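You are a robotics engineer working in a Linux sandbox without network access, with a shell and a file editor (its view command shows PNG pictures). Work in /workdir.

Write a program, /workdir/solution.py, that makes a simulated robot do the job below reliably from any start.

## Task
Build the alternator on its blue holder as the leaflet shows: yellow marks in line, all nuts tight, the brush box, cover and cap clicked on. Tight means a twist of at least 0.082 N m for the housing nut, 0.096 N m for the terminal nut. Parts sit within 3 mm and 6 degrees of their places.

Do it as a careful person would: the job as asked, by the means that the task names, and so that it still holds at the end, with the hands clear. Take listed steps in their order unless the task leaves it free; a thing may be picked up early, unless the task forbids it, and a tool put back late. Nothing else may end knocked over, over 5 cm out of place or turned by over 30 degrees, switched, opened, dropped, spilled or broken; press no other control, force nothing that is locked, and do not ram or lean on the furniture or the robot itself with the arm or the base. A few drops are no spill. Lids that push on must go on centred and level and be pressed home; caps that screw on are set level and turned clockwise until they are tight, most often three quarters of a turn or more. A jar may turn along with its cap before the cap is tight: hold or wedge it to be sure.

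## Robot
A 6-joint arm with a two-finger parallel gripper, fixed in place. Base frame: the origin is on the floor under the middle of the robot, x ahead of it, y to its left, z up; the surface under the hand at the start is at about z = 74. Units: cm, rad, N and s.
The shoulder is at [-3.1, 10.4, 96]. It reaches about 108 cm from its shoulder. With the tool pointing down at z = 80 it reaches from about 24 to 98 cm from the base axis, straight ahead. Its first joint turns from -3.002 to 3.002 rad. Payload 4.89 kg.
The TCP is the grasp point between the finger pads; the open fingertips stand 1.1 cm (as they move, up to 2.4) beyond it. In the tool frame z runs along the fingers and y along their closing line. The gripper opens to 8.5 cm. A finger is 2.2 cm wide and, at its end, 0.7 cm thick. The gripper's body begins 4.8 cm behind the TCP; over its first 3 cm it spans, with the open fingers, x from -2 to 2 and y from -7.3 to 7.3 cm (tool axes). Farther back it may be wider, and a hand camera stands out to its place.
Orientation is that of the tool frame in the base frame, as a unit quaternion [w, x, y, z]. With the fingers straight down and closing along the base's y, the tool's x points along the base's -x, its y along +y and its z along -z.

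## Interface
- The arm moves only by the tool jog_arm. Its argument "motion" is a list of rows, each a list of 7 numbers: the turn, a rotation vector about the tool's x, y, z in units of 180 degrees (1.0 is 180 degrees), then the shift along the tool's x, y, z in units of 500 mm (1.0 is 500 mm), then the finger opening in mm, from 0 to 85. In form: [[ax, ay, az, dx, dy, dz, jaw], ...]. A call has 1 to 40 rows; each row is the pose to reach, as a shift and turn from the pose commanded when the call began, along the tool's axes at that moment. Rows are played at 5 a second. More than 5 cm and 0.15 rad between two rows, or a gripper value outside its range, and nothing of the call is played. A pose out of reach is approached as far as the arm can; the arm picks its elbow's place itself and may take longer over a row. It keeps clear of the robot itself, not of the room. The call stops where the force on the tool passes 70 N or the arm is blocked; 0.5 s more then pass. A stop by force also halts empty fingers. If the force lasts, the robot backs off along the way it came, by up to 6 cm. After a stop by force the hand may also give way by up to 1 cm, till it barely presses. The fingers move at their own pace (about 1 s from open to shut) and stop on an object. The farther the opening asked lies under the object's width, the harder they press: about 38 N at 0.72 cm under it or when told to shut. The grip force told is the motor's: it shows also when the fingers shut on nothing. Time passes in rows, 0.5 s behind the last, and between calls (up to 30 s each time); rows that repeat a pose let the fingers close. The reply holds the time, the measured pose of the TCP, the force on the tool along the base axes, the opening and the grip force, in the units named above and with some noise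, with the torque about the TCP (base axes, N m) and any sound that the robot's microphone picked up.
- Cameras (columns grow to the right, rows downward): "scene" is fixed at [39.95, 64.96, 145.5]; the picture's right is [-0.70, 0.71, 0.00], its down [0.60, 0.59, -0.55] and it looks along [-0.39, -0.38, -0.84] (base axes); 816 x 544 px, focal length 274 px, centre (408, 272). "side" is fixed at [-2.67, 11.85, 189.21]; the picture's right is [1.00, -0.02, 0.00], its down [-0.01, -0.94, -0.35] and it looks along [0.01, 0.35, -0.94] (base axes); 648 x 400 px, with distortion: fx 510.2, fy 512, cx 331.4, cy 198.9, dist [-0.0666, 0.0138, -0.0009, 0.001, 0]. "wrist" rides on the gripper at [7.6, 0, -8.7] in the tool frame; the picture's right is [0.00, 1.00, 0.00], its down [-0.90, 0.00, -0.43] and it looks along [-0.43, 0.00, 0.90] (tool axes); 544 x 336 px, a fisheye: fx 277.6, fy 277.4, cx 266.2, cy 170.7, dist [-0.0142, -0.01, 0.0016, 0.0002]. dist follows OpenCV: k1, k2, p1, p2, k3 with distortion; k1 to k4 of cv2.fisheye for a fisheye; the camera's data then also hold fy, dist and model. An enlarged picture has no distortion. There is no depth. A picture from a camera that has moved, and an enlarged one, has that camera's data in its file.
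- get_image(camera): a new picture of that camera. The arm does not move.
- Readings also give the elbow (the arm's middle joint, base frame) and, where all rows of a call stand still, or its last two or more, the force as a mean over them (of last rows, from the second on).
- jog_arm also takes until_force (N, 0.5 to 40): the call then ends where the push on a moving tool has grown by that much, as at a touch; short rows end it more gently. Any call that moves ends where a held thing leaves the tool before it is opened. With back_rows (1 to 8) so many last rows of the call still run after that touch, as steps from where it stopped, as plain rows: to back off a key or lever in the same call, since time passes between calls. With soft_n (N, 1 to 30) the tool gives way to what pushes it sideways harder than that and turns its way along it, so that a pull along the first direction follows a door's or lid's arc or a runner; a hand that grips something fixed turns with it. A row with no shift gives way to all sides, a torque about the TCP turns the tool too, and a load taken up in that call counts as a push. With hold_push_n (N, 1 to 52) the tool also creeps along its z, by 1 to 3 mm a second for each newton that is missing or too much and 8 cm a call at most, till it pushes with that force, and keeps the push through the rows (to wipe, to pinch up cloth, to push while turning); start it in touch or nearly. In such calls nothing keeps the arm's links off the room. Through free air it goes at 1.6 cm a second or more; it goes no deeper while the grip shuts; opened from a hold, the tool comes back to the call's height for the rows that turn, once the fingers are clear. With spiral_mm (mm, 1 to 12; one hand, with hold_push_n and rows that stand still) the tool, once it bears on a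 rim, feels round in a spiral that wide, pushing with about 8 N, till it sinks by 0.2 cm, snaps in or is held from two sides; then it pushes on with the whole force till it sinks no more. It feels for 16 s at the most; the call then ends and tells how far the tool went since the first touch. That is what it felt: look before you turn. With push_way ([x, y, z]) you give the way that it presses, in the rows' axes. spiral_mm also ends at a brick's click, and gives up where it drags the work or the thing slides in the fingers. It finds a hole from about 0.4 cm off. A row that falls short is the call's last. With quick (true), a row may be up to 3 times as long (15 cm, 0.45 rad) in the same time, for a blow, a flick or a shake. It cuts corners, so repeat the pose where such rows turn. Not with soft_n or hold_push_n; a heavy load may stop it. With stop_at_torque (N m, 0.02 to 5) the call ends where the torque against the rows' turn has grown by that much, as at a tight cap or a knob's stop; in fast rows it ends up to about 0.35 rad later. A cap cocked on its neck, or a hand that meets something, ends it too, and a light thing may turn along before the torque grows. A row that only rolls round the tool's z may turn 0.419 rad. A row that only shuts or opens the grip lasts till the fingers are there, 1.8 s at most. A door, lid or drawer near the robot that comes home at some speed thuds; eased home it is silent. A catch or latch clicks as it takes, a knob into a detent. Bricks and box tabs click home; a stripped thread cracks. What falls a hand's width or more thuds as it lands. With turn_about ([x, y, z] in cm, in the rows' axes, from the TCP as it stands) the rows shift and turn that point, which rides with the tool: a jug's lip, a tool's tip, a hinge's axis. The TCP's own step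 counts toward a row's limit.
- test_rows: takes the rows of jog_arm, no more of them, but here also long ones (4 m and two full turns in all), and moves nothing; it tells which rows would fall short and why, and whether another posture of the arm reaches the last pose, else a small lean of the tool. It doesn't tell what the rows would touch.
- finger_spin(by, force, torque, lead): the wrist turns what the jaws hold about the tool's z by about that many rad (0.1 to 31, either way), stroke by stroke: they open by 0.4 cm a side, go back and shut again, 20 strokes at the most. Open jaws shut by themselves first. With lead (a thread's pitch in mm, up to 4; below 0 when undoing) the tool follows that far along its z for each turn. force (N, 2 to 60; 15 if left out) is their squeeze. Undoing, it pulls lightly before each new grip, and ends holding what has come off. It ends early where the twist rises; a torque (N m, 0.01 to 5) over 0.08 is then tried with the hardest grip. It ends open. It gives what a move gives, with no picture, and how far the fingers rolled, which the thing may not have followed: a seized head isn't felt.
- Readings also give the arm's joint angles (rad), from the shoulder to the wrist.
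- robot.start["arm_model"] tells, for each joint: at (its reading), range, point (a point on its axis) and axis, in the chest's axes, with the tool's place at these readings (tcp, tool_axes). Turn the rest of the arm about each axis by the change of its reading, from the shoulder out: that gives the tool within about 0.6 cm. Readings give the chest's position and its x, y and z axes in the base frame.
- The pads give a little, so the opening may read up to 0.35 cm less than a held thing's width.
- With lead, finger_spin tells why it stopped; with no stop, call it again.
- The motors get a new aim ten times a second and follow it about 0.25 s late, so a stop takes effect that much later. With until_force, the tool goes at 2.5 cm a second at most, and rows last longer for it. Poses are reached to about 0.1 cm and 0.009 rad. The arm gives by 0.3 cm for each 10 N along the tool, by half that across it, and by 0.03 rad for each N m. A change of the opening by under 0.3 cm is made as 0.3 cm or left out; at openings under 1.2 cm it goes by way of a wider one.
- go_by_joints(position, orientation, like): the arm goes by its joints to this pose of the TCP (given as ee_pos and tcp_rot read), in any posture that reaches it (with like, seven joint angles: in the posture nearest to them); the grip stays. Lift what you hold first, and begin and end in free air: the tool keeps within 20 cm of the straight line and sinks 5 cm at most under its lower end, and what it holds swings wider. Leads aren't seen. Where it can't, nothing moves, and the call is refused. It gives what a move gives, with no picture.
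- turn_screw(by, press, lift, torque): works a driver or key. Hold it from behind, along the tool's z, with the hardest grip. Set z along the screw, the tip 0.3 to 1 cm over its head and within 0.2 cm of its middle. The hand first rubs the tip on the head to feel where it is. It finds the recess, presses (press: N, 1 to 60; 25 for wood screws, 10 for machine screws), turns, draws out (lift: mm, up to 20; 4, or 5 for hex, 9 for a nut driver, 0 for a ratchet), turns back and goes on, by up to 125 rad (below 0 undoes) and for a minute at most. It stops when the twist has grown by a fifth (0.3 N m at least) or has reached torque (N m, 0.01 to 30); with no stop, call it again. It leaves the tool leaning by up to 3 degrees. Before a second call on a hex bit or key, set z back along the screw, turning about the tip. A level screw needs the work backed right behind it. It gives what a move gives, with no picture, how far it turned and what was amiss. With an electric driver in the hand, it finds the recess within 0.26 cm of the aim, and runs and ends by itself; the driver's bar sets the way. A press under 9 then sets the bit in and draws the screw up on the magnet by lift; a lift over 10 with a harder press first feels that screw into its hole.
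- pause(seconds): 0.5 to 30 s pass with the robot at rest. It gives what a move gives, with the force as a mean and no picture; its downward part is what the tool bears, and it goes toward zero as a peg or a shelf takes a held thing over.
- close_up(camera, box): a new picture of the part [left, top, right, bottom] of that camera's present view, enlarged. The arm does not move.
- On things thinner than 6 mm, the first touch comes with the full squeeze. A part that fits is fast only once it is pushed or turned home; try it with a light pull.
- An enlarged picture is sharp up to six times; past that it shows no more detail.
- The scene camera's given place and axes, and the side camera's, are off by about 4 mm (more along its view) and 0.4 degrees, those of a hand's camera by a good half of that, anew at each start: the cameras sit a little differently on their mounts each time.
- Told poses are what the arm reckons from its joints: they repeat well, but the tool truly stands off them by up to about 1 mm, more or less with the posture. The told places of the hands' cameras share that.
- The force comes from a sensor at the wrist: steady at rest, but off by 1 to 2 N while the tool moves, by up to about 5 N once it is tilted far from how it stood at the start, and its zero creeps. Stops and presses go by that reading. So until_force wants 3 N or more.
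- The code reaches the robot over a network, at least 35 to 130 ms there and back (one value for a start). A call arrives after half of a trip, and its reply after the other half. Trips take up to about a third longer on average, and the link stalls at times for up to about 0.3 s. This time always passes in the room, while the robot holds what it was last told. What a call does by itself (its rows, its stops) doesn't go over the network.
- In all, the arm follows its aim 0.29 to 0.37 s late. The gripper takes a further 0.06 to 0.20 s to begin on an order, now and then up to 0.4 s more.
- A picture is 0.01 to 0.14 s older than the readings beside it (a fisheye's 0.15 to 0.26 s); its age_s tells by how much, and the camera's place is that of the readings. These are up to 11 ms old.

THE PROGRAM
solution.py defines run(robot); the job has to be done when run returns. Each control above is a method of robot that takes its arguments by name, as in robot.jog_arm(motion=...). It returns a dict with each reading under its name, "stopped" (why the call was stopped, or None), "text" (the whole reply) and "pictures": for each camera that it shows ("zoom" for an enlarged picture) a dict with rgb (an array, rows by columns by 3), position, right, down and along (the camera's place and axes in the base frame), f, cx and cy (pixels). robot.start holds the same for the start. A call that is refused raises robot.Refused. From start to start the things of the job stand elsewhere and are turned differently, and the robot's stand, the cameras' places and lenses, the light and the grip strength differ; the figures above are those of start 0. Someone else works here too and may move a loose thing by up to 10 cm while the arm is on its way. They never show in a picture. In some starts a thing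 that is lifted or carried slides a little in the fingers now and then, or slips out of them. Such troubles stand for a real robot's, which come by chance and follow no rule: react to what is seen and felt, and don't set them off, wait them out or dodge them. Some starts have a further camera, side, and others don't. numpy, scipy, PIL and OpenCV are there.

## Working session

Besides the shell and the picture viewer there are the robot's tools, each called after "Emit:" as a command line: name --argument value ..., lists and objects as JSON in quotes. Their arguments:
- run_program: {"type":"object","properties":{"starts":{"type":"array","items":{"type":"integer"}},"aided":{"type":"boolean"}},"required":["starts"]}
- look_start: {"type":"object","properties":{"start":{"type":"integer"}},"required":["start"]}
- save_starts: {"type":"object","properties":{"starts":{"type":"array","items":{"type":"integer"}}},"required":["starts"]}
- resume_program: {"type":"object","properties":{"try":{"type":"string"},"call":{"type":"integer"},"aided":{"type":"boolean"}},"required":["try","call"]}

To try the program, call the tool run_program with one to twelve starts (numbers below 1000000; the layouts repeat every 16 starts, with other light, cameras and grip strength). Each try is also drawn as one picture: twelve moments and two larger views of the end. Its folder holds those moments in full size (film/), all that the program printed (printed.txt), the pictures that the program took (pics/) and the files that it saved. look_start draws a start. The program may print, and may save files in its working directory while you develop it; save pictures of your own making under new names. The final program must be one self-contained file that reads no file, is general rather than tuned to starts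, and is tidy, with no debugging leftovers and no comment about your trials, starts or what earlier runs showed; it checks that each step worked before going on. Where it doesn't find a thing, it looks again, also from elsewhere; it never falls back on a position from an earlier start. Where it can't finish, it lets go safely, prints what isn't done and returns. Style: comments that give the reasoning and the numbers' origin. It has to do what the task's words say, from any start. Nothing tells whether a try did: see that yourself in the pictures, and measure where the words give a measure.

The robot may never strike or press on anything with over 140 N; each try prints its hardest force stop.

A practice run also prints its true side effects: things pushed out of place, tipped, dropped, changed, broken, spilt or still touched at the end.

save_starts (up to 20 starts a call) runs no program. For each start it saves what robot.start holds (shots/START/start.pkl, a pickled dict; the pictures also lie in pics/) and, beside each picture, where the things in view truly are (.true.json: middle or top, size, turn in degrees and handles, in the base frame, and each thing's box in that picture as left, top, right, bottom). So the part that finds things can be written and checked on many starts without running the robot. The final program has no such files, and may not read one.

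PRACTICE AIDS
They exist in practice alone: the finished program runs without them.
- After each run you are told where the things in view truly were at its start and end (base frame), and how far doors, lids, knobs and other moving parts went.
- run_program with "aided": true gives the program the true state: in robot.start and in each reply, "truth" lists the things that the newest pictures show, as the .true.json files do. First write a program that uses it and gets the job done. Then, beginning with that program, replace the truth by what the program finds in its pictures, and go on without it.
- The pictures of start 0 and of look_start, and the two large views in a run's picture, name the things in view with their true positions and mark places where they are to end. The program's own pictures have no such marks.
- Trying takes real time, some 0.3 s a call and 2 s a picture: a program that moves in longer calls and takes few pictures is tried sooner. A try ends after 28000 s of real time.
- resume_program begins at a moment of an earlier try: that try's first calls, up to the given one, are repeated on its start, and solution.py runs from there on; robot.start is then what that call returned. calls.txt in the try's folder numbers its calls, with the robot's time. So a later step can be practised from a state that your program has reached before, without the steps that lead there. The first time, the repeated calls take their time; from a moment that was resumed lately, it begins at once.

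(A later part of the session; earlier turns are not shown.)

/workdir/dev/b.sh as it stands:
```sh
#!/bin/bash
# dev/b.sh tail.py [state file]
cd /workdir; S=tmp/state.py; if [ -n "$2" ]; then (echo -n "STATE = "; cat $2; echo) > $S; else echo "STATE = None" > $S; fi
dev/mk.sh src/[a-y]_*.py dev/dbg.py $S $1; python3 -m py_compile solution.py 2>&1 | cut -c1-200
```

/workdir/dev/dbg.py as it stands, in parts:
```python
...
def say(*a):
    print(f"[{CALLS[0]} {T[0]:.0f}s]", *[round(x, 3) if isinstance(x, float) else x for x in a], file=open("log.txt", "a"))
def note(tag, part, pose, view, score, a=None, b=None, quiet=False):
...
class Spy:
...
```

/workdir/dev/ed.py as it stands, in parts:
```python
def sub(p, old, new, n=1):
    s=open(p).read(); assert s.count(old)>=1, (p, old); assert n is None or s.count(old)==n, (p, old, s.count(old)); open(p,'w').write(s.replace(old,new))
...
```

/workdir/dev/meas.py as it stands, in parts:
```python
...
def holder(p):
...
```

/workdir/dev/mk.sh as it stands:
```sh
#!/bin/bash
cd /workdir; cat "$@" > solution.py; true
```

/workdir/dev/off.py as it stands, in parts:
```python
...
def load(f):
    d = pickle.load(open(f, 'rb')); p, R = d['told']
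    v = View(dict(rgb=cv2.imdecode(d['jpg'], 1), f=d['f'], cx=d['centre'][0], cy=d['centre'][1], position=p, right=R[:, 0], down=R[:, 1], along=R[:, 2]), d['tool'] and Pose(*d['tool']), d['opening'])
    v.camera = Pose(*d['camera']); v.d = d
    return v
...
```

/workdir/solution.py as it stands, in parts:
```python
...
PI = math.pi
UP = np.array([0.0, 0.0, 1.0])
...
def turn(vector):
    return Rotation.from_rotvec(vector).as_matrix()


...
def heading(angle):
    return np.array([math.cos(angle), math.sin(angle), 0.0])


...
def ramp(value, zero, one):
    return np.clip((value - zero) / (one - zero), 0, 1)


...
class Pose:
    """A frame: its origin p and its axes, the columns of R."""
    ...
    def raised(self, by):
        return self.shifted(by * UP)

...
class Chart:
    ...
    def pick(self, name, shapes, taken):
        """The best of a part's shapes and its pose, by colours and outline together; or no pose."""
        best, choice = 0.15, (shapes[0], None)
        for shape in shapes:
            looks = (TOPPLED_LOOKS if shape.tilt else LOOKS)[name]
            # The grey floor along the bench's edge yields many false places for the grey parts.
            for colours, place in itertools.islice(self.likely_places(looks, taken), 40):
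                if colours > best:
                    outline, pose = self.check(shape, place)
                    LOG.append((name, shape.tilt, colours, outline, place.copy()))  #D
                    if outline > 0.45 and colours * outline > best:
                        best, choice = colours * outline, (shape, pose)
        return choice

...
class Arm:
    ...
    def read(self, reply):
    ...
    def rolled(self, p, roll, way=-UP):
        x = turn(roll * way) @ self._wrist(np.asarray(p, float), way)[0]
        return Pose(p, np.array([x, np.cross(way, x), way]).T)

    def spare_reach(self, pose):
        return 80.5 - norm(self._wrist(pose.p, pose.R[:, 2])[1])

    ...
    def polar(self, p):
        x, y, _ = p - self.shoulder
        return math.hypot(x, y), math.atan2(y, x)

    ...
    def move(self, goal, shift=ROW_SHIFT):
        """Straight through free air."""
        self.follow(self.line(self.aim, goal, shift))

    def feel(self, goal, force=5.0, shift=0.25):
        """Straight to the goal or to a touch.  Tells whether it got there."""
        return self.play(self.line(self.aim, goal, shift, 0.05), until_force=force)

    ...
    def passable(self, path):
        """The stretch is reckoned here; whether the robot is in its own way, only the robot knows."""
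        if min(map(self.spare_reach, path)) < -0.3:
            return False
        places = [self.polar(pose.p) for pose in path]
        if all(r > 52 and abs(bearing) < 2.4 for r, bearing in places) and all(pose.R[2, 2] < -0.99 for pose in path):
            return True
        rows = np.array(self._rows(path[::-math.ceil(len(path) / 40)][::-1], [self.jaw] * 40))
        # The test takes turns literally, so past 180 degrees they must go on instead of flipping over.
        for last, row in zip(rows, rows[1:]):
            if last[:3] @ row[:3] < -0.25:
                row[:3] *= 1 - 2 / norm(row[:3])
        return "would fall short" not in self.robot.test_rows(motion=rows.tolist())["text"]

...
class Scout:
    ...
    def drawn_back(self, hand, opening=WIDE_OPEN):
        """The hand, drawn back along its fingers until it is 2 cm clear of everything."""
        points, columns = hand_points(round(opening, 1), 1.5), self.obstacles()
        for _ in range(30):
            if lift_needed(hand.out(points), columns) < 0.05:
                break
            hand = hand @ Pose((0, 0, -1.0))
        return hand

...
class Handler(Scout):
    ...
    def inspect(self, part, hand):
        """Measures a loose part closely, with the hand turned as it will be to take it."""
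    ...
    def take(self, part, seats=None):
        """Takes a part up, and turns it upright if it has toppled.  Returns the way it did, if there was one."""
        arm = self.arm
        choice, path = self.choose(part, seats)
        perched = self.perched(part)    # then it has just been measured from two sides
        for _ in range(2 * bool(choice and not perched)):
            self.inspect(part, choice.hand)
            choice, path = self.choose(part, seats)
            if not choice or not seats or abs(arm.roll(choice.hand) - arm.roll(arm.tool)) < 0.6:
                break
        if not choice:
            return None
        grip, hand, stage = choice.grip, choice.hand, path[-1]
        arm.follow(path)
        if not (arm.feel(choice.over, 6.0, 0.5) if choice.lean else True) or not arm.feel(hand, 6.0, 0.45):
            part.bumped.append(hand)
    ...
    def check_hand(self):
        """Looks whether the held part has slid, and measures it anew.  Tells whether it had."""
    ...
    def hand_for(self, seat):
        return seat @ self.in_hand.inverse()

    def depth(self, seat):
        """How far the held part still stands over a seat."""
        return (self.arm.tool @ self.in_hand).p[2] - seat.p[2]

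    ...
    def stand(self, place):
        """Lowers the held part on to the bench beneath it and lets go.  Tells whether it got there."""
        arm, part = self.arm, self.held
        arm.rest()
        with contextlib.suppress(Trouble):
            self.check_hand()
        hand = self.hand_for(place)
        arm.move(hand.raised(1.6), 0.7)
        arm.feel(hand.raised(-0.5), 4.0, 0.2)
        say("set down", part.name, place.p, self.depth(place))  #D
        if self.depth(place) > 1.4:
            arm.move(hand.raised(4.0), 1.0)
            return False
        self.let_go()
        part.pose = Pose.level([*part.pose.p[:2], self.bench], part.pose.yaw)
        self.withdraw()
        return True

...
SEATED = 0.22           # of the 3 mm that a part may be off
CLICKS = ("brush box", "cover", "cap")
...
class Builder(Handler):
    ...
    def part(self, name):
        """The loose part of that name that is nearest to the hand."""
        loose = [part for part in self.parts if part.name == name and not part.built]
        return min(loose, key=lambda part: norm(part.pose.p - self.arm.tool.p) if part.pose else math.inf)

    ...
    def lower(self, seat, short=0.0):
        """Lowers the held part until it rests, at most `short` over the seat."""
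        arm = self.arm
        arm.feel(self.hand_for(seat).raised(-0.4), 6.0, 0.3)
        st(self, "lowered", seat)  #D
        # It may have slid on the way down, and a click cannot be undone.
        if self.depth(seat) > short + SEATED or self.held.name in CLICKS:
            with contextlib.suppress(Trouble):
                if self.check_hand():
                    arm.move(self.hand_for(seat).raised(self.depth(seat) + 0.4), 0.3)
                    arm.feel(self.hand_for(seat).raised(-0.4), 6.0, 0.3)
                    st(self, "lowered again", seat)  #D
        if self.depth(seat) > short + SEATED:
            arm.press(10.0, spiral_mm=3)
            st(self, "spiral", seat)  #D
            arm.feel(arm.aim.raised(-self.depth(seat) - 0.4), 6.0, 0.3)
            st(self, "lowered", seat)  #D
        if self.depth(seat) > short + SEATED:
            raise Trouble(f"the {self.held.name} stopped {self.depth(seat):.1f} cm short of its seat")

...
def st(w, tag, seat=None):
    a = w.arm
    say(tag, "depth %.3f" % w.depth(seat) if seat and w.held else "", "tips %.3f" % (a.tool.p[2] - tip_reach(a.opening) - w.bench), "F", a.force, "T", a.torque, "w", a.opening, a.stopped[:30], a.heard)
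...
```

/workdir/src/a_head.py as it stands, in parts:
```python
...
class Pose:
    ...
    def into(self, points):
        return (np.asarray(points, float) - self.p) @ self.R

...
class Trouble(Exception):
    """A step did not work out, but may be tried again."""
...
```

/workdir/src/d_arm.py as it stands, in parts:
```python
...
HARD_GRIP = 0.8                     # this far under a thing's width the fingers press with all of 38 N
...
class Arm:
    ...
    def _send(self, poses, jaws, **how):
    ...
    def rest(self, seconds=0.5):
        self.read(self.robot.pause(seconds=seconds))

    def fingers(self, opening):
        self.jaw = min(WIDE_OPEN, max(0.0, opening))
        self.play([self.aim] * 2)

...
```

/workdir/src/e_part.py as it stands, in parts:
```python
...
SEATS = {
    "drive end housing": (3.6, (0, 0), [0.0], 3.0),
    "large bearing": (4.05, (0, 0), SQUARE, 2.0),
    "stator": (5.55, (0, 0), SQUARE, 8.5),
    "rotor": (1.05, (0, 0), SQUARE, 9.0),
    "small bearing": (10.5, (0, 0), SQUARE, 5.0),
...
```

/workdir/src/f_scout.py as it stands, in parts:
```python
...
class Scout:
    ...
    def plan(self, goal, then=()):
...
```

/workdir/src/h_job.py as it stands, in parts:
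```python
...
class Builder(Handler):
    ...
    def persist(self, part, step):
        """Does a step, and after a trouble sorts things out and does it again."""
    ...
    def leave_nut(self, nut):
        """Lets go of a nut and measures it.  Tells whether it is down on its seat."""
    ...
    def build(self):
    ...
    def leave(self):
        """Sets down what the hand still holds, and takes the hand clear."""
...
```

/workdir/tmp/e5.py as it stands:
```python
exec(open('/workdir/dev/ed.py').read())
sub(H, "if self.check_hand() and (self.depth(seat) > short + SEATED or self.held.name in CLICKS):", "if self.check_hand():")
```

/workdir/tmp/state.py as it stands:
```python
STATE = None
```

```bash
cd /workdir; ls runs/044_start60 | grep -v '^v0\|^s0' | head -20; for s in 60; do cut -c1-200 runs/044_start$s/printed.txt | head -130; done
```

```text
calls.txt
film
film.png
p0264_0.pk
p0264_1.pk
pics
printed.txt
solution.py
trace.pk
[3 3s] holder holder [55.599 38.216 73.977] -0.779 tilt 0.000 sup 0.88 
[21 23s] block [-17.387   9.463   0.02 ] 1.0
[21 23s] missing []
[36 64s] calibrated [0.912, 0.778] [55.933 38.341 74.037] -0.786 [-0.15   0.316 -0.128] [-0.001  0.001  0.006]
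[36 64s] block [-17.484   9.455   0.031] 1.0
[36 64s] missing []
[39 84s] look sleeve [78.746  3.132 73.995] -0.0 tilt 0.000 sup 1.00 
[42 87s] look sleeve [78.759  3.138 74.003] -0.0 tilt 0.000 sup 1.00 
[45 94s] gripped sleeve 3.24 [-0.01  0.02  0.44] [ 0.031 -0.038 -0.025] lean 0.0
[46 94s] grip sleeve [78.791  3.163 74.003] -0.523 tilt 0.003 sup 0.99 d=[-0.015  0.038 -0.001] r=[ 0.001 -0.003 -0.   ]
[50 99s] hand sleeve [80.585  7.93  76.971] -0.467 tilt 0.010 sup 0.97 d=[0. 0. 0.] r=[0. 0. 0.]
[52 104s] set down sleeve [80.534  7.963 74.037] -0.05
[57 110s] look sleeve [80.513  8.01  74.006] 0.0 tilt 0.000 sup 1.00 
[67 132s] FLIPPED sleeve 1.571
[68 132s] TRUE [{'centre': [80.5, 7.9, 75.6], 'yaw': 15.0, 'tilt': 90, 'foot_top_z': [73.3, 78.0]}]
[72 137s] look sleeve [80.432  7.957 74.031] -1.309 tilt 0.000 sup 0.72 
[75 140s] look2_1.6 sleeve [80.488  7.972 74.126] -1.313 tilt 0.000 sup 0.75 
[75 140s] SEEN sleeve 1.571
[85 165s] FLIPPED sleeve 3.142
[86 165s] TRUE [{'centre': [80.5, 7.9, 74.5], 'yaw': 56.0, 'tilt': 180, 'foot_top_z': [74.0, 74.9]}]
[90 170s] look sleeve [80.524  8.007 74.004] -0.0 tilt 0.000 sup 0.96 
[93 173s] look2_3.1 sleeve [80.517  8.012 73.973] 0.0 tilt 0.000 sup 0.88 
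[93 173s] SEEN sleeve 3.142
[93 173s] RECOVER sleeve 3.142
[96 179s] search sleeve 0.0 (array([80.451,  7.875, 74.052]), -1.0535280084508978e-13)
[99 184s] look sleeve [80.487  8.    73.99 ] -0.0 tilt 0.000 sup 0.74 
[102 186s] look2_3.1 sleeve [80.489  8.004 74.005] -0.0 tilt 0.000 sup 0.93 
[107 193s] look sleeve [80.525  8.01  73.968] -0.0 tilt 0.000 sup 0.78 
[111 196s] look2_3.1 sleeve [80.522  8.005 73.96 ] -0.0 tilt 0.000 sup 0.76 
[116 206s] gripped sleeve 3.28 [-0.88 -0.35 -0.65] [ 0.01  -0.013  0.013] lean 0.95
[117 206s] grip sleeve [80.549  8.008 73.959] 1.305 tilt 0.006 sup 0.81 d=[-0.007 -0.026 -0.007] r=[ 0.    -0.001  0.007]
[120 211s] hand sleeve [81.359 11.36  74.152] 1.309 tilt 0.011 sup 0.76 d=[0. 0. 0.] r=[0. 0. 0.]
[122 216s] set down sleeve [81.407 11.409 74.037] -0.07
[129 224s] look sleeve [81.359 11.447 74.044] -1.831 tilt 0.000 sup 0.70 
[133 228s] look2_1.6 sleeve [81.359 11.452 74.012] 1.311 tilt 0.000 sup 0.85 
[138 237s] gripped sleeve 3.28 [-0.36 -0.73 -0.75] [ 0.016 -0.02  -0.036] lean 0.8
[139 237s] grip sleeve [81.348 11.491 74.038] 1.315 tilt 0.008 sup 0.84 d=[-0.006  0.02  -0.043] r=[ 0.    -0.007 -0.005]
[142 243s] hand sleeve [81.562 12.338 75.074] 1.318 tilt 0.006 sup 0.78 d=[0. 0. 0.] r=[0. 0. 0.]
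[144 246s] set down sleeve [81.595 12.437 74.037] 0.738
[151 254s] look sleeve [81.596 12.457 73.999] 0.0 tilt 0.000 sup 1.00 
[154 257s] look2_0.0 sleeve [81.598 12.442 74.071] -0.0 tilt 0.000 sup 0.99 
[157 265s] gripped sleeve 3.28 [ 0.87  0.14 -0.29] [-0.038  0.008  0.006] lean 0.0
[158 265s] grip sleeve [81.558 12.471 74.024] 1.047 tilt 0.001 sup 0.99 d=[-0.005  0.049  0.047] r=[-0.    -0.001  0.   ]
[159 266s] FETCHED sleeve
[160 266s] TRUE [{'centre': [81.6, 12.4, 77.0], 'yaw': -90.0, 'tilt': 0, 'foot_top_z': [76.5, 77.4]}]
[163 270s] hand sleeve [80.521  8.005 76.953] 0.991 tilt 0.008 sup 0.97 d=[0. 0. 0.] r=[0. 0. 0.]
[165 274s] set down sleeve [80.534  7.963 74.037] -0.045
[170 282s] look regulator [63.508 24.945 74.047] 1.147 tilt 0.000 sup 0.93 
[173 287s] look regulator [63.466 24.938 74.074] 1.145 tilt 0.000 sup 0.72 
[176 290s] look2_0.0 regulator [63.467 24.956 73.999] 1.146 tilt 0.000 sup 0.84 
[179 297s] gripped regulator 0.48 [0.69 0.11 0.12] [-0.007  0.014  0.063] lean 0.0
Trying again: the fingers did not get the regulator.
[189 308s] look regulator [63.855 26.503 74.037] 0.915 tilt 0.000 sup 0.06 
[193 311s] look2_3.1 regulator [64.965 25.867 74.044] 1.129 tilt 0.000 sup 0.11 
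Trying again: the regulator is not where it was.
[200 319s] search regulator 3.142 (array([68.459, 25.661, 74.041]), 2.678252373244028)
Trying again: the fingers cannot get at what seems to be the regulator.
[207 326s] search regulator 3.142 (array([69.315, 26.121, 74.038]), 2.4965075572204536)
Trying again: the fingers cannot get at what seems to be the regulator.
[213 332s] search regulator 0.0 None
[220 341s] search regulator 0.0 None
[240 362s] search regulator 0.0 None
[258 384s] search regulator 0.0 None
[264 400s] perch0 regulator [58.576 41.557 77.41 ] 0.801 tilt 0.437 sup 0.57 
[270 440s] levels 0.42 0.46 1.571 [(0.21, np.float64(2.99), 0.0), (0.16, np.float64(3.24), 0.0), (0.19, np.float64(2.75), 0.0), (0.33, np.float64(2.97), 1.57), (0.31, np.float64(3.27), 1.57), (0.37, n
[270 440s] perchclose0 regulator [58.647 41.624 76.96 ] 0.811 tilt 0.458 sup 0.37 
[270 440s] FAILED regulator the regulator was not found
[276 449s] look brush box [73.986 14.983 74.025] -2.931 tilt 0.000 sup 0.92 
[279 453s] look brush box [73.99  14.982 74.015] -2.932 tilt 0.000 sup 0.94 
[282 461s] gripped brush box 2.28 [0.48 0.25 0.68] [-0.02  -0.022  0.026] lean 0.0
[283 461s] grip brush box [73.997 14.955 74.026] -2.93 tilt 0.002 sup 0.59 d=[-0.026 -0.01  -0.011] r=[ 0.002  0.    -0.002]
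[287 466s] hand brush box [78.314 18.595 77.092] -2.76 tilt 0.003 sup 0.91 d=[ 0.025  0.011 -0.033] r=[-0.     0.003 -0.137]
[289 470s] set down brush box [78.348 18.556 74.037] 0.054
[294 477s] look brush box [78.399 18.582 74.036] -2.889 tilt 0.000 sup 0.91 
[294 477s] RECOVER brush box 0.0
[297 483s] search brush box 3.142 (array([78.387, 18.418, 74.036]), -2.82536059010328)
[300 489s] look brush box [78.368 18.554 73.935] -2.879 tilt 0.000 sup 0.90 
[303 492s] look2_0.0 brush box [78.382 18.581 73.958] -2.889 tilt 0.000 sup 0.92 
[306 501s] gripped brush box 3.68 [0.23 0.1  0.58] [0.035 0.022 0.022] lean 0.0
[307 501s] grip brush box [78.374 18.651 73.974] -2.885 tilt 0.003 sup 0.92 d=[-0.01   0.07  -0.015] r=[ 0.    -0.003 -0.004]
[311 505s] hand brush box [78.455 18.542 76.996] -2.883 tilt 0.021 sup 0.93 d=[0. 0. 0.] r=[0. 0. 0.]
[313 510s] set down brush box [78.348 18.556 74.037] -0.073
[318 516s] look brush box [78.349 18.519 74.024] -2.893 tilt 0.000 sup 0.93 
[321 519s] look2_0.0 brush box [78.343 18.518 74.027] -2.892 tilt 0.000 sup 0.94 
[324 528s] gripped brush box 3.68 [ 0.49 -0.32  0.58] [ 0.002  0.034 -0.046] lean 0.0
[325 528s] grip brush box [78.326 18.601 74.006] -2.883 tilt 0.002 sup 0.95 d=[-0.004  0.084  0.021] r=[-0.001 -0.002 -0.009]
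[326 530s] FETCHED brush box
[327 530s] TRUE [{'centre': [78.2, 19.2, 78.5], 'yaw': -166.0, 'tilt': 0, 'foot_top_z': [77.5, 79.5]}]
[330 532s] hand brush box [78.399 18.505 76.952] -2.882 tilt 0.019 sup 0.92 d=[0. 0. 0.] r=[0. 0. 0.]
[332 537s] set down brush box [78.348 18.556 74.037] -0.051
[337 544s] look bush [73.533  1.254 74.021] -0.0 tilt 0.000 sup 0.95 
[347 570s] FAILED bush the arm did not get through: out of reach
[349 572s] FAILED cap the arm cannot get to the cap
........................................................................................................................................................................................................
```

```bash
cd /workdir; cat > tmp/tr.py <<'E'
import pickle,sys
f=open(f'runs/{sys.argv[1]}/trace.pk','rb'); lo,hi=int(sys.argv[2]),int(sys.argv[3])
while True:
    try: n,name,kw,r=pickle.load(f)
    except EOFError: break
    if lo<=n<=hi:
        k={a:(len(b) if a=='motion' else b) for a,b in kw.items()}
        print(n,name,k,r.get('ee_pos'),r.get('joint angles'),r.get('stopped'),[ (x,r[x]) for x in r if x.startswith('out of')], r['text'][:260].replace('\n',' | ') if name=='test_rows' else '')
E
python3 tmp/tr.py 044_start60 338 349 | cut -c1-520; echo; grep -n "FAILED" runs/044_start6[123]/printed.txt | cut -c1-150
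```

```text
338 test_rows {'motion': 38} None None None [] every row is in reach
339 jog_arm {'motion': 20} [70.58, -0.35, 81.12] [-0.442, 0.648, 0.0, 2.117, 3.279, 0.96, -0.799] None [] 
340 jog_arm {'motion': 7, 'until_force': 6.0} [72.49, 0.64, 78.95] [-0.407, 0.726, 0.0, 2.058, 3.316, 0.977, -0.763] None [] 
341 jog_arm {'motion': 4, 'until_force': 6.0} [72.52, 0.62, 77.47] [-0.407, 0.763, 0.0, 2.051, 3.349, 0.977, -0.763] None [] 
342 jog_arm {'motion': 2} [72.52, 0.62, 77.47] [-0.407, 0.763, 0.0, 2.051, 3.349, 0.977, -0.763] None [] 
343 jog_arm {'motion': 3} [72.48, 0.64, 80.41] [-0.41, 0.689, 0.0, 2.059, 3.276, 0.967, -0.77] None [] 
344 jog_arm {'motion': 18} [74.82, 2.05, 80.14] [-0.033, 1.112, 0.0, 0.747, 1.15, 1.957, -0.412] None [] 
345 jog_arm {'motion': 20, 'until_force': 4.0} [74.82, 2.04, 76.47] [-0.033, 1.154, 0.0, 0.763, 1.206, 1.957, -0.414] stopped in row 17: the force on the tool changed by as much as was asked; the commanded pose now lies on the row's line, as far along as the tool got [] 
346 jog_arm {'motion': 2} [74.83, 2.03, 76.47] [-0.033, 1.154, 0.0, 0.763, 1.206, 1.957, -0.414] None [] 
347 jog_arm {'motion': 21} [79.75, 4.93, 82.58] [0.002, 1.426, 0.0, 0.04, 0.752, 1.934, -0.387] None [('out of reach, approached as far as the arm can', 'row 6 (row 6: joint 3 at its end (1 is at the shoulder); short by 0.6 cm and 0.0 rad)')] 
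348 jog_arm {'motion': 2} [79.72, 4.91, 82.55] [0.002, 1.428, 0.0, 0.038, 0.75, 1.934, -0.387] None [] 
349 jog_arm {'motion': 20} [79.73, 4.93, 82.75] [0.002, 1.429, 0.0, 0.031, 0.744, 1.934, -0.387] None [('out of reach, approached as far as the arm can', 'row 1 (row 1: joint 3 at its end (1 is at the shoulder); short by 1.3 cm and 0.0 rad)')] 

runs/044_start61/printed.txt:134:[470 715s] FAILED cap the arm did not get through: out of reach
runs/044_start62/printed.txt:138:[455 717s] FAILED cap the cap is not where it was
runs/044_start63/printed.txt:72:[256 410s] FAILED brush box the arm did not get through: out of reach
runs/044_start63/printed.txt:73:[258 413s] FAILED bush the arm cannot get to the bush
runs/044_start63/printed.txt:74:[260 417s] FAILED cap the arm cannot get to the cap
```

```bash
cd /workdir; for d in runs/039_* runs/040_* runs/041_*; do echo -n "$d: "; grep -h "Trying again\|Stopped" $d/printed.txt | sed 's/Trying again: //' | cut -c1-70 | tr '\n' '|' | cut -c1-330; echo; done; cat dev/r7.py; cat dev/ed.py
```

```text
runs/039_start100: 
runs/039_start101: 
runs/039_start102: the arm did not get through: stopped in row 7: the held thing left the|the arm did not get through: stopped in row 9: the held thing left the|the arm did not get through: stopped in row 7: the held thing left the|

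runs/039_start103: 
runs/039_start104: the arm did not get through: stopped in row 7: the held thing left the|

runs/039_start105: 
runs/039_start106: the bush stopped 0.3 cm short of its seat.|

runs/039_start107: the fingers did not get the slip ring housing.|the slip ring housing is not where it was.|

runs/040_start108: the fingers did not get the stator.|the stator is not where it was.|

runs/040_start109: the rotor is not where it was.|the drive end housing stopped 1.1 cm short of its seat.|

runs/040_start110: 
runs/040_start111: the fingers did not get the housing nut.|the housing nut is not where it was.|

runs/040_start112: 
runs/040_start113: 
runs/040_start114: the fingers did not get the large bearing.|the large bearing is not where it was.|

runs/040_start115: the arm did not get through: stopped in row 6: the held thing left the|the fingers lost the terminal nut.|

runs/041_start116: the arm did not get through: stopped in row 11: the held thing left th|the arm did not get through: stopped in row 5: the held thing left the|

runs/041_start117: the housing nut is not where it was.|

runs/041_start118: the brush box is not where it was.|

runs/041_start119: the arm did not get through: stopped in row 5: the held thing left the|the fingers did not get the housing nut.|the housing nut is not where it was.|the arm did not get through: stopped in row 5: the held thing left the|the arm did not get through: stopped in row 4: the held thing left the|the bush stopped 1.5 cm short of its se

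runs/041_start120: the arm did not get through: stopped in row 6: the held thing left the|the arm did not get through: stopped in row 5: the held thing left the|

runs/041_start121: the fingers did not get the large bearing.|the large bearing is not where it was.|

runs/041_start122: 
runs/041_start123: the fingers did not get the sleeve.|the sleeve is not where it was.|

runs/041_start124: the arm did not get through: stopped in row 6: the held thing left the|the arm did not get through: stopped in row 5: the held thing left the|the arm did not get through: stopped in row 5: the held thing left the|the fingers cannot get at what seems to be the housing nut.|the bush stopped 1.5 cm short of its seat.|the bush stopp

runs/041_start125: 
runs/041_start126: 
runs/041_start127: the arm did not get through: stopped in row 7: the held thing left the|the arm did not get through: stopped in row 7: the held thing left the|the fingers touched something at the cap.|the fingers touched something at the cap.|the fingers touched something at the cap.|the fingers touched something at the cap.|the fingers touched 

import random
TRUE = {"stator": "wound stator", "rotor": "small rotor", "sleeve": "bearing sleeve", "rectifier": "small rectifier", "regulator": "blue regulator", "bush": "terminal bush", "cover": "end cover", "cap": "terminal cap"}
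class Dropper(Builder):
    def bring(self, part, seats):
        if self.todo.get(part.name):
            off = self.todo[part.name].pop()
            arm, above = self.arm, SEATS[part.name][3]
            arm.snapped = False
            self.fetch(part, seats)
            seat = max(seats, key=lambda s: (arm.reaches(self.hand_for(s)), -abs(arm.roll(self.hand_for(s)) - arm.roll(arm.tool))))
            way = part.pose.p - seat.p; way = way * [1, 1, 0] / norm(way[:2])
            goal = self.hand_for(seat).raised(above + 1.0).shifted(off * way)
            if off: goal = goal.raised(lift_needed((goal @ self.in_hand).out(part.shape.underside()), self.columns()))
            self.go(goal); say("DROP", part.name, "off", off, "height", self.depth(seat))
            arm.fingers(self.grip.width + 0.5); arm.rest(); arm.fingers(self.grip.width - HARD_GRIP)
            r = self.robot.get_image(camera="wrist"); t = r.get("truth") or []; t = t["things"] if isinstance(t, dict) else t
            say("TRUE", [(self.holder.pose.into(x["centre"]).round(1).tolist(), x.get("tilt")) for x in t if x["name"] == TRUE.get(part.name, part.name)])
            checkpoint(self, "drop" + part.name)
            raise Trouble("dropped on purpose")
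        return super().bring(part, seats)
    def assemble(self, names):
        for name in names:
            try:
                super().assemble([name])
            except GiveUp as reason:
                say("FAILED", name, reason)
                if name == "slip ring housing": raise
                self.leave()
                for part in self.parts:
                    if part.name == name and not part.built: part.built = True
    def fasten(self, name, studs):
        for stud in studs[:2]:
            nut = self.part(name)
            if name == "housing nut": self.todo[name] = [self.rng.choice(OFFS)]
            self.persist(nut, functools.partial(self.start_nut, nut, stud))
            if name == "housing nut": self.leave_nut(nut)
            else: self.persist(nut, functools.partial(self.run_down, nut))
OFFS = (0, 1.0, 2.0, 3.5, 5.0, 7.0)
def run(robot):
    robot = Spy(robot)
    w = Dropper(robot); w.rng = random.Random(int(robot.start["pictures"]["wrist"]["rgb"].sum()))
    w.todo = {name: [w.rng.choice(OFFS)] for name in list(SEATS)[FIRST:]}
    try:
        w.build()
    except (Trouble, GiveUp, robot.Refused) as reason:
        print(f"Stopped, as {reason}.")
    w.leave()
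def sub(p, old, new, n=1):
    s=open(p).read(); assert s.count(old)>=1, (p, old); assert n is None or s.count(old)==n, (p, old, s.count(old)); open(p,'w').write(s.replace(old,new))
def cut(p, start, end, new):
    s=open(p).read(); a=s.index(start); b=s.index(end,a) if end else len(s); open(p,'w').write(s[:a]+new+s[b:])
A,B,V,W,D,E,F,G,H=['/workdir/src/'+n+'.py' for n in 'a_head b_shapes c_vision c_wmap d_arm e_part f_scout g_hand h_job'.split()]
```

```bash
cd /workdir; cp -r src old/src_1410; cat > tmp/e.py <<'E'
exec(open('/workdir/dev/ed.py').read())
sub(F, '''        """The hand, drawn back along its fingers until it is 2 cm clear of everything."""''',
'''        """The hand, drawn back along its fingers, or upwards at full stretch, until it is 2 cm clear of everything."""''')
sub(F, '''            hand = hand @ Pose((0, 0, -1.0))
''', '''            back = hand @ Pose((0, 0, -1.0))
            hand = max(back, hand.raised(1.0), key=lambda pose: min(self.arm.spare_reach(pose), 0.5))
''')
sub(D, "        if min(map(self.spare_reach, path)) < -0.3:", "        if min(map(self.spare_reach, path)) < min(0.0, self.spare_reach(self.aim)) - 0.3:")
sub(W, '''                    if outline > 0.45 and colours * outline > best:
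                        best, choice = colours * outline, (shape, pose)
''', '''                    # From afar a part looks much the same upside down, but it seldom lies so.
                    merit = colours * outline * (0.75 if shape.tilt == PI else 1.0)
                    if outline > 0.45 and merit > best:
                        best, choice = merit, (shape, pose)
''')
sub(G, '''        for _ in range(2 * bool(choice and not perched)):
            self.inspect(part, choice.hand)
''', '''        for _ in range(2 * bool((choice or part.lost and not seats) and not perched)):
            # One that seems out of the fingers' reach may only have been misjudged from afar.
            r, bearing = arm.polar(part.pose.p)
            way = turn(-0.7 * ramp(r, 75, 100) * heading(bearing + PI / 2)) @ -UP
            self.inspect(part, choice.hand if choice else arm.rolled(part.pose.p + UP, 1.3, way))
''')
sub(H, '''        if self.depth(seat) > short + SEATED or self.held.name in CLICKS:
            with contextlib.suppress(Trouble):
                if self.check_hand():
                    arm.move(self.hand_for(seat).raised(self.depth(seat) + 0.4), 0.3)
                    arm.feel(self.hand_for(seat).raised(-0.4), 6.0, 0.3)
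                    st(self, "lowered again", seat)  #D
''', '''        with contextlib.suppress(Trouble):
            for _ in range(3):
                if self.depth(seat) < short + SEATED and self.held.name not in CLICKS or not self.check_hand():
                    break
                arm.move(self.hand_for(seat).raised(self.depth(seat) + 0.4), 0.3)
                arm.feel(self.hand_for(seat).raised(-0.4), 6.0, 0.3)
                st(self, "lowered again", seat)  #D
''')
E
python3 tmp/e.py; python3 dev/final.py; python3 - <<'E'
import numpy as np, sys
sys.path.insert(0,'/workdir')
from solution import *
print(turn(-0.7*heading(0+PI/2)) @ -UP)
E
cat dev/r0.py; python3 dev/stats.py 039 | tail -40
```

```text
2311 lines
used once: ['__matmul__']
undefined: set()
[ 6.44217687e-01 -3.94469564e-17 -7.64842187e-01]

drive end housing  n  8 xy max 0.08 z 0.08 (0.01..0.13) tilt 0.005 yaw 0.004 sup min 0.86 look min 0.87 depth [0.03 0.07 0.09 0.1 ]
large bearing      n  8 xy max 0.09 z -0.06 (-0.12..0.06) tilt 0.015 yaw 0.000 sup min 0.73 look min 0.77 depth [0.8  0.83 0.87 0.88]
stator             n  8 xy max 0.09 z -0.02 (-0.06..0.01) tilt 0.005 yaw 0.000 sup min 0.60 look min 0.79 depth [0.16 0.24 0.3  0.34]
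rotor              n  8 xy max 0.07 z 0.07 (0.00..0.14) tilt 0.007 yaw 0.019 sup min 0.56 look min 0.53 depth [-0.05 -0.02  0.02  0.03]
small bearing      n  8 xy max 0.07 z 0.07 (0.00..0.26) tilt 0.020 yaw 0.000 sup min 0.61 look min 0.84 depth [-0.03  0.03  0.07  0.08]
sleeve             n  8 xy max 0.09 z 0.00 (-0.05..0.04) tilt 0.017 yaw 0.000 sup min 0.69 look min 0.98 depth [-0.03  0.    0.02  0.03]
slip ring housing  n  8 xy max 0.12 z -0.06 (-0.12..0.03) tilt 0.007 yaw 0.004 sup min 0.75 look min 0.20 depth [-0.1  -0.01  0.02  0.05]
housing nut        n 76 xy max 0.10 z -0.02 (-0.12..0.12) tilt 0.017 yaw 0.034 sup min 0.68 look min 0.83 depth [0.58 0.67 0.73 1.42]
regulator          n  8 xy max 0.10 z 0.01 (-0.10..0.07) tilt 0.010 yaw 0.007 sup min 0.72 look min 0.76 depth [-0.01  0.05  0.07  0.08]
rectifier          n  8 xy max 0.09 z -0.01 (-0.05..0.02) tilt 0.006 yaw 0.005 sup min 0.65 look min 0.90 depth [-0.03  0.02  0.06  0.07]
brush box          n  8 xy max 0.12 z 0.01 (-0.03..0.06) tilt 0.018 yaw 0.013 sup min 0.78 look min 0.89 depth [0.09 0.16 1.36 1.41]
cover              n  8 xy max 0.11 z 0.05 (-0.02..0.09) tilt 0.005 yaw 0.008 sup min 0.69 look min 0.86 depth [0.15 0.18 0.2  0.21]
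bush               n  8 xy max 0.08 z 0.08 (0.02..0.17) tilt 0.010 yaw 0.000 sup min 0.67 look min 0.91 depth [0.08 0.12 0.23 0.25]
terminal nut       n 16 xy max 0.07 z 0.06 (-0.03..0.13) tilt 0.011 yaw 0.043 sup min 0.69 look min 0.90 depth [0.77 0.8  0.82 0.83]
cap                n  8 xy max 0.08 z 0.06 (0.02..0.11) tilt 0.008 yaw 0.000 sup min 0.55 look min 0.90 depth [0.1  0.24 0.27 0.29]
housing nut [0.   0.   0.16 0.28] [0.18 0.23 0.81 1.57]
terminal nut [0.17 0.17 0.17 0.19] [0.25 0.25 0.4  0.52]
```

```bash
cd /workdir; cat > tmp/e.py <<'E'
exec(open('/workdir/dev/ed.py').read())
sub(G, "(choice or part.lost and not seats) and not perched", "(choice or part.lost) and not perched")
E
python3 tmp/e.py
cat > dev/r9.py <<'E'
import random
TRUE = {"stator": "wound stator", "rotor": "small rotor", "sleeve": "bearing sleeve", "rectifier": "small rectifier", "regulator": "blue regulator", "bush": "terminal bush", "cover": "end cover", "cap": "terminal cap"}
class Dropper(Builder):
    armed = False
    def go(self, goal):
        if self.armed and self.held:
            self.armed = False
            arm, part, path = self.arm, self.held, self.plan(goal)
            k = min(self.rng.randint(2, 9), len(path) - 3)
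            arm._send(path[:k + 3], [arm.jaw] * k + [self.grip.width + 0.6] * 3)
            say("DROP", part.name, "row", k, "of", len(path), "at", self.holder.pose.into((arm.tool @ self.in_hand).p))
            arm.fingers(self.grip.width - HARD_GRIP); arm.rest()
            r = self.robot.get_image(camera="scene"); t = r.get("truth") or []; t = t["things"] if isinstance(t, dict) else t
            say("TRUE", [(self.holder.pose.into(x["centre"]).round(1).tolist(), x.get("tilt")) for x in t if x["name"] == TRUE.get(part.name, part.name)])
            raise Trouble("dropped on purpose")
        super().go(goal)
    def fetch(self, part, seats):
        super().fetch(part, seats)
        if part not in self.dropped:
            self.dropped.append(part); self.armed = True
    def assemble(self, names):
        for name in names:
            try:
                super().assemble([name])
            except GiveUp as reason:
                say("FAILED", name, reason)
                if name in list(SEATS)[:7]: raise
                self.leave()
                for part in self.parts:
                    if part.name == name and not part.built: part.built = True
    def fasten(self, name, studs):
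        for stud in studs[:2]:
            nut = self.part(name)
            self.persist(nut, functools.partial(self.start_nut, nut, stud))
            if name == "housing nut": self.leave_nut(nut)
            else: self.persist(nut, functools.partial(self.run_down, nut))
def run(robot):
    robot = Spy(robot)
    w = Dropper(robot); w.rng = random.Random(int(robot.start["pictures"]["wrist"]["rgb"].sum())); w.dropped = []
    try:
        w.build()
    except (Trouble, GiveUp, robot.Refused) as reason:
        print(f"Stopped, as {reason}.")
    w.leave()
E
sed -i 's|    print(f"\[{CALLS|    print(f"[{CALLS|' dev/dbg.py; dev/b.sh dev/r9.py
```

```text
(no output)
```

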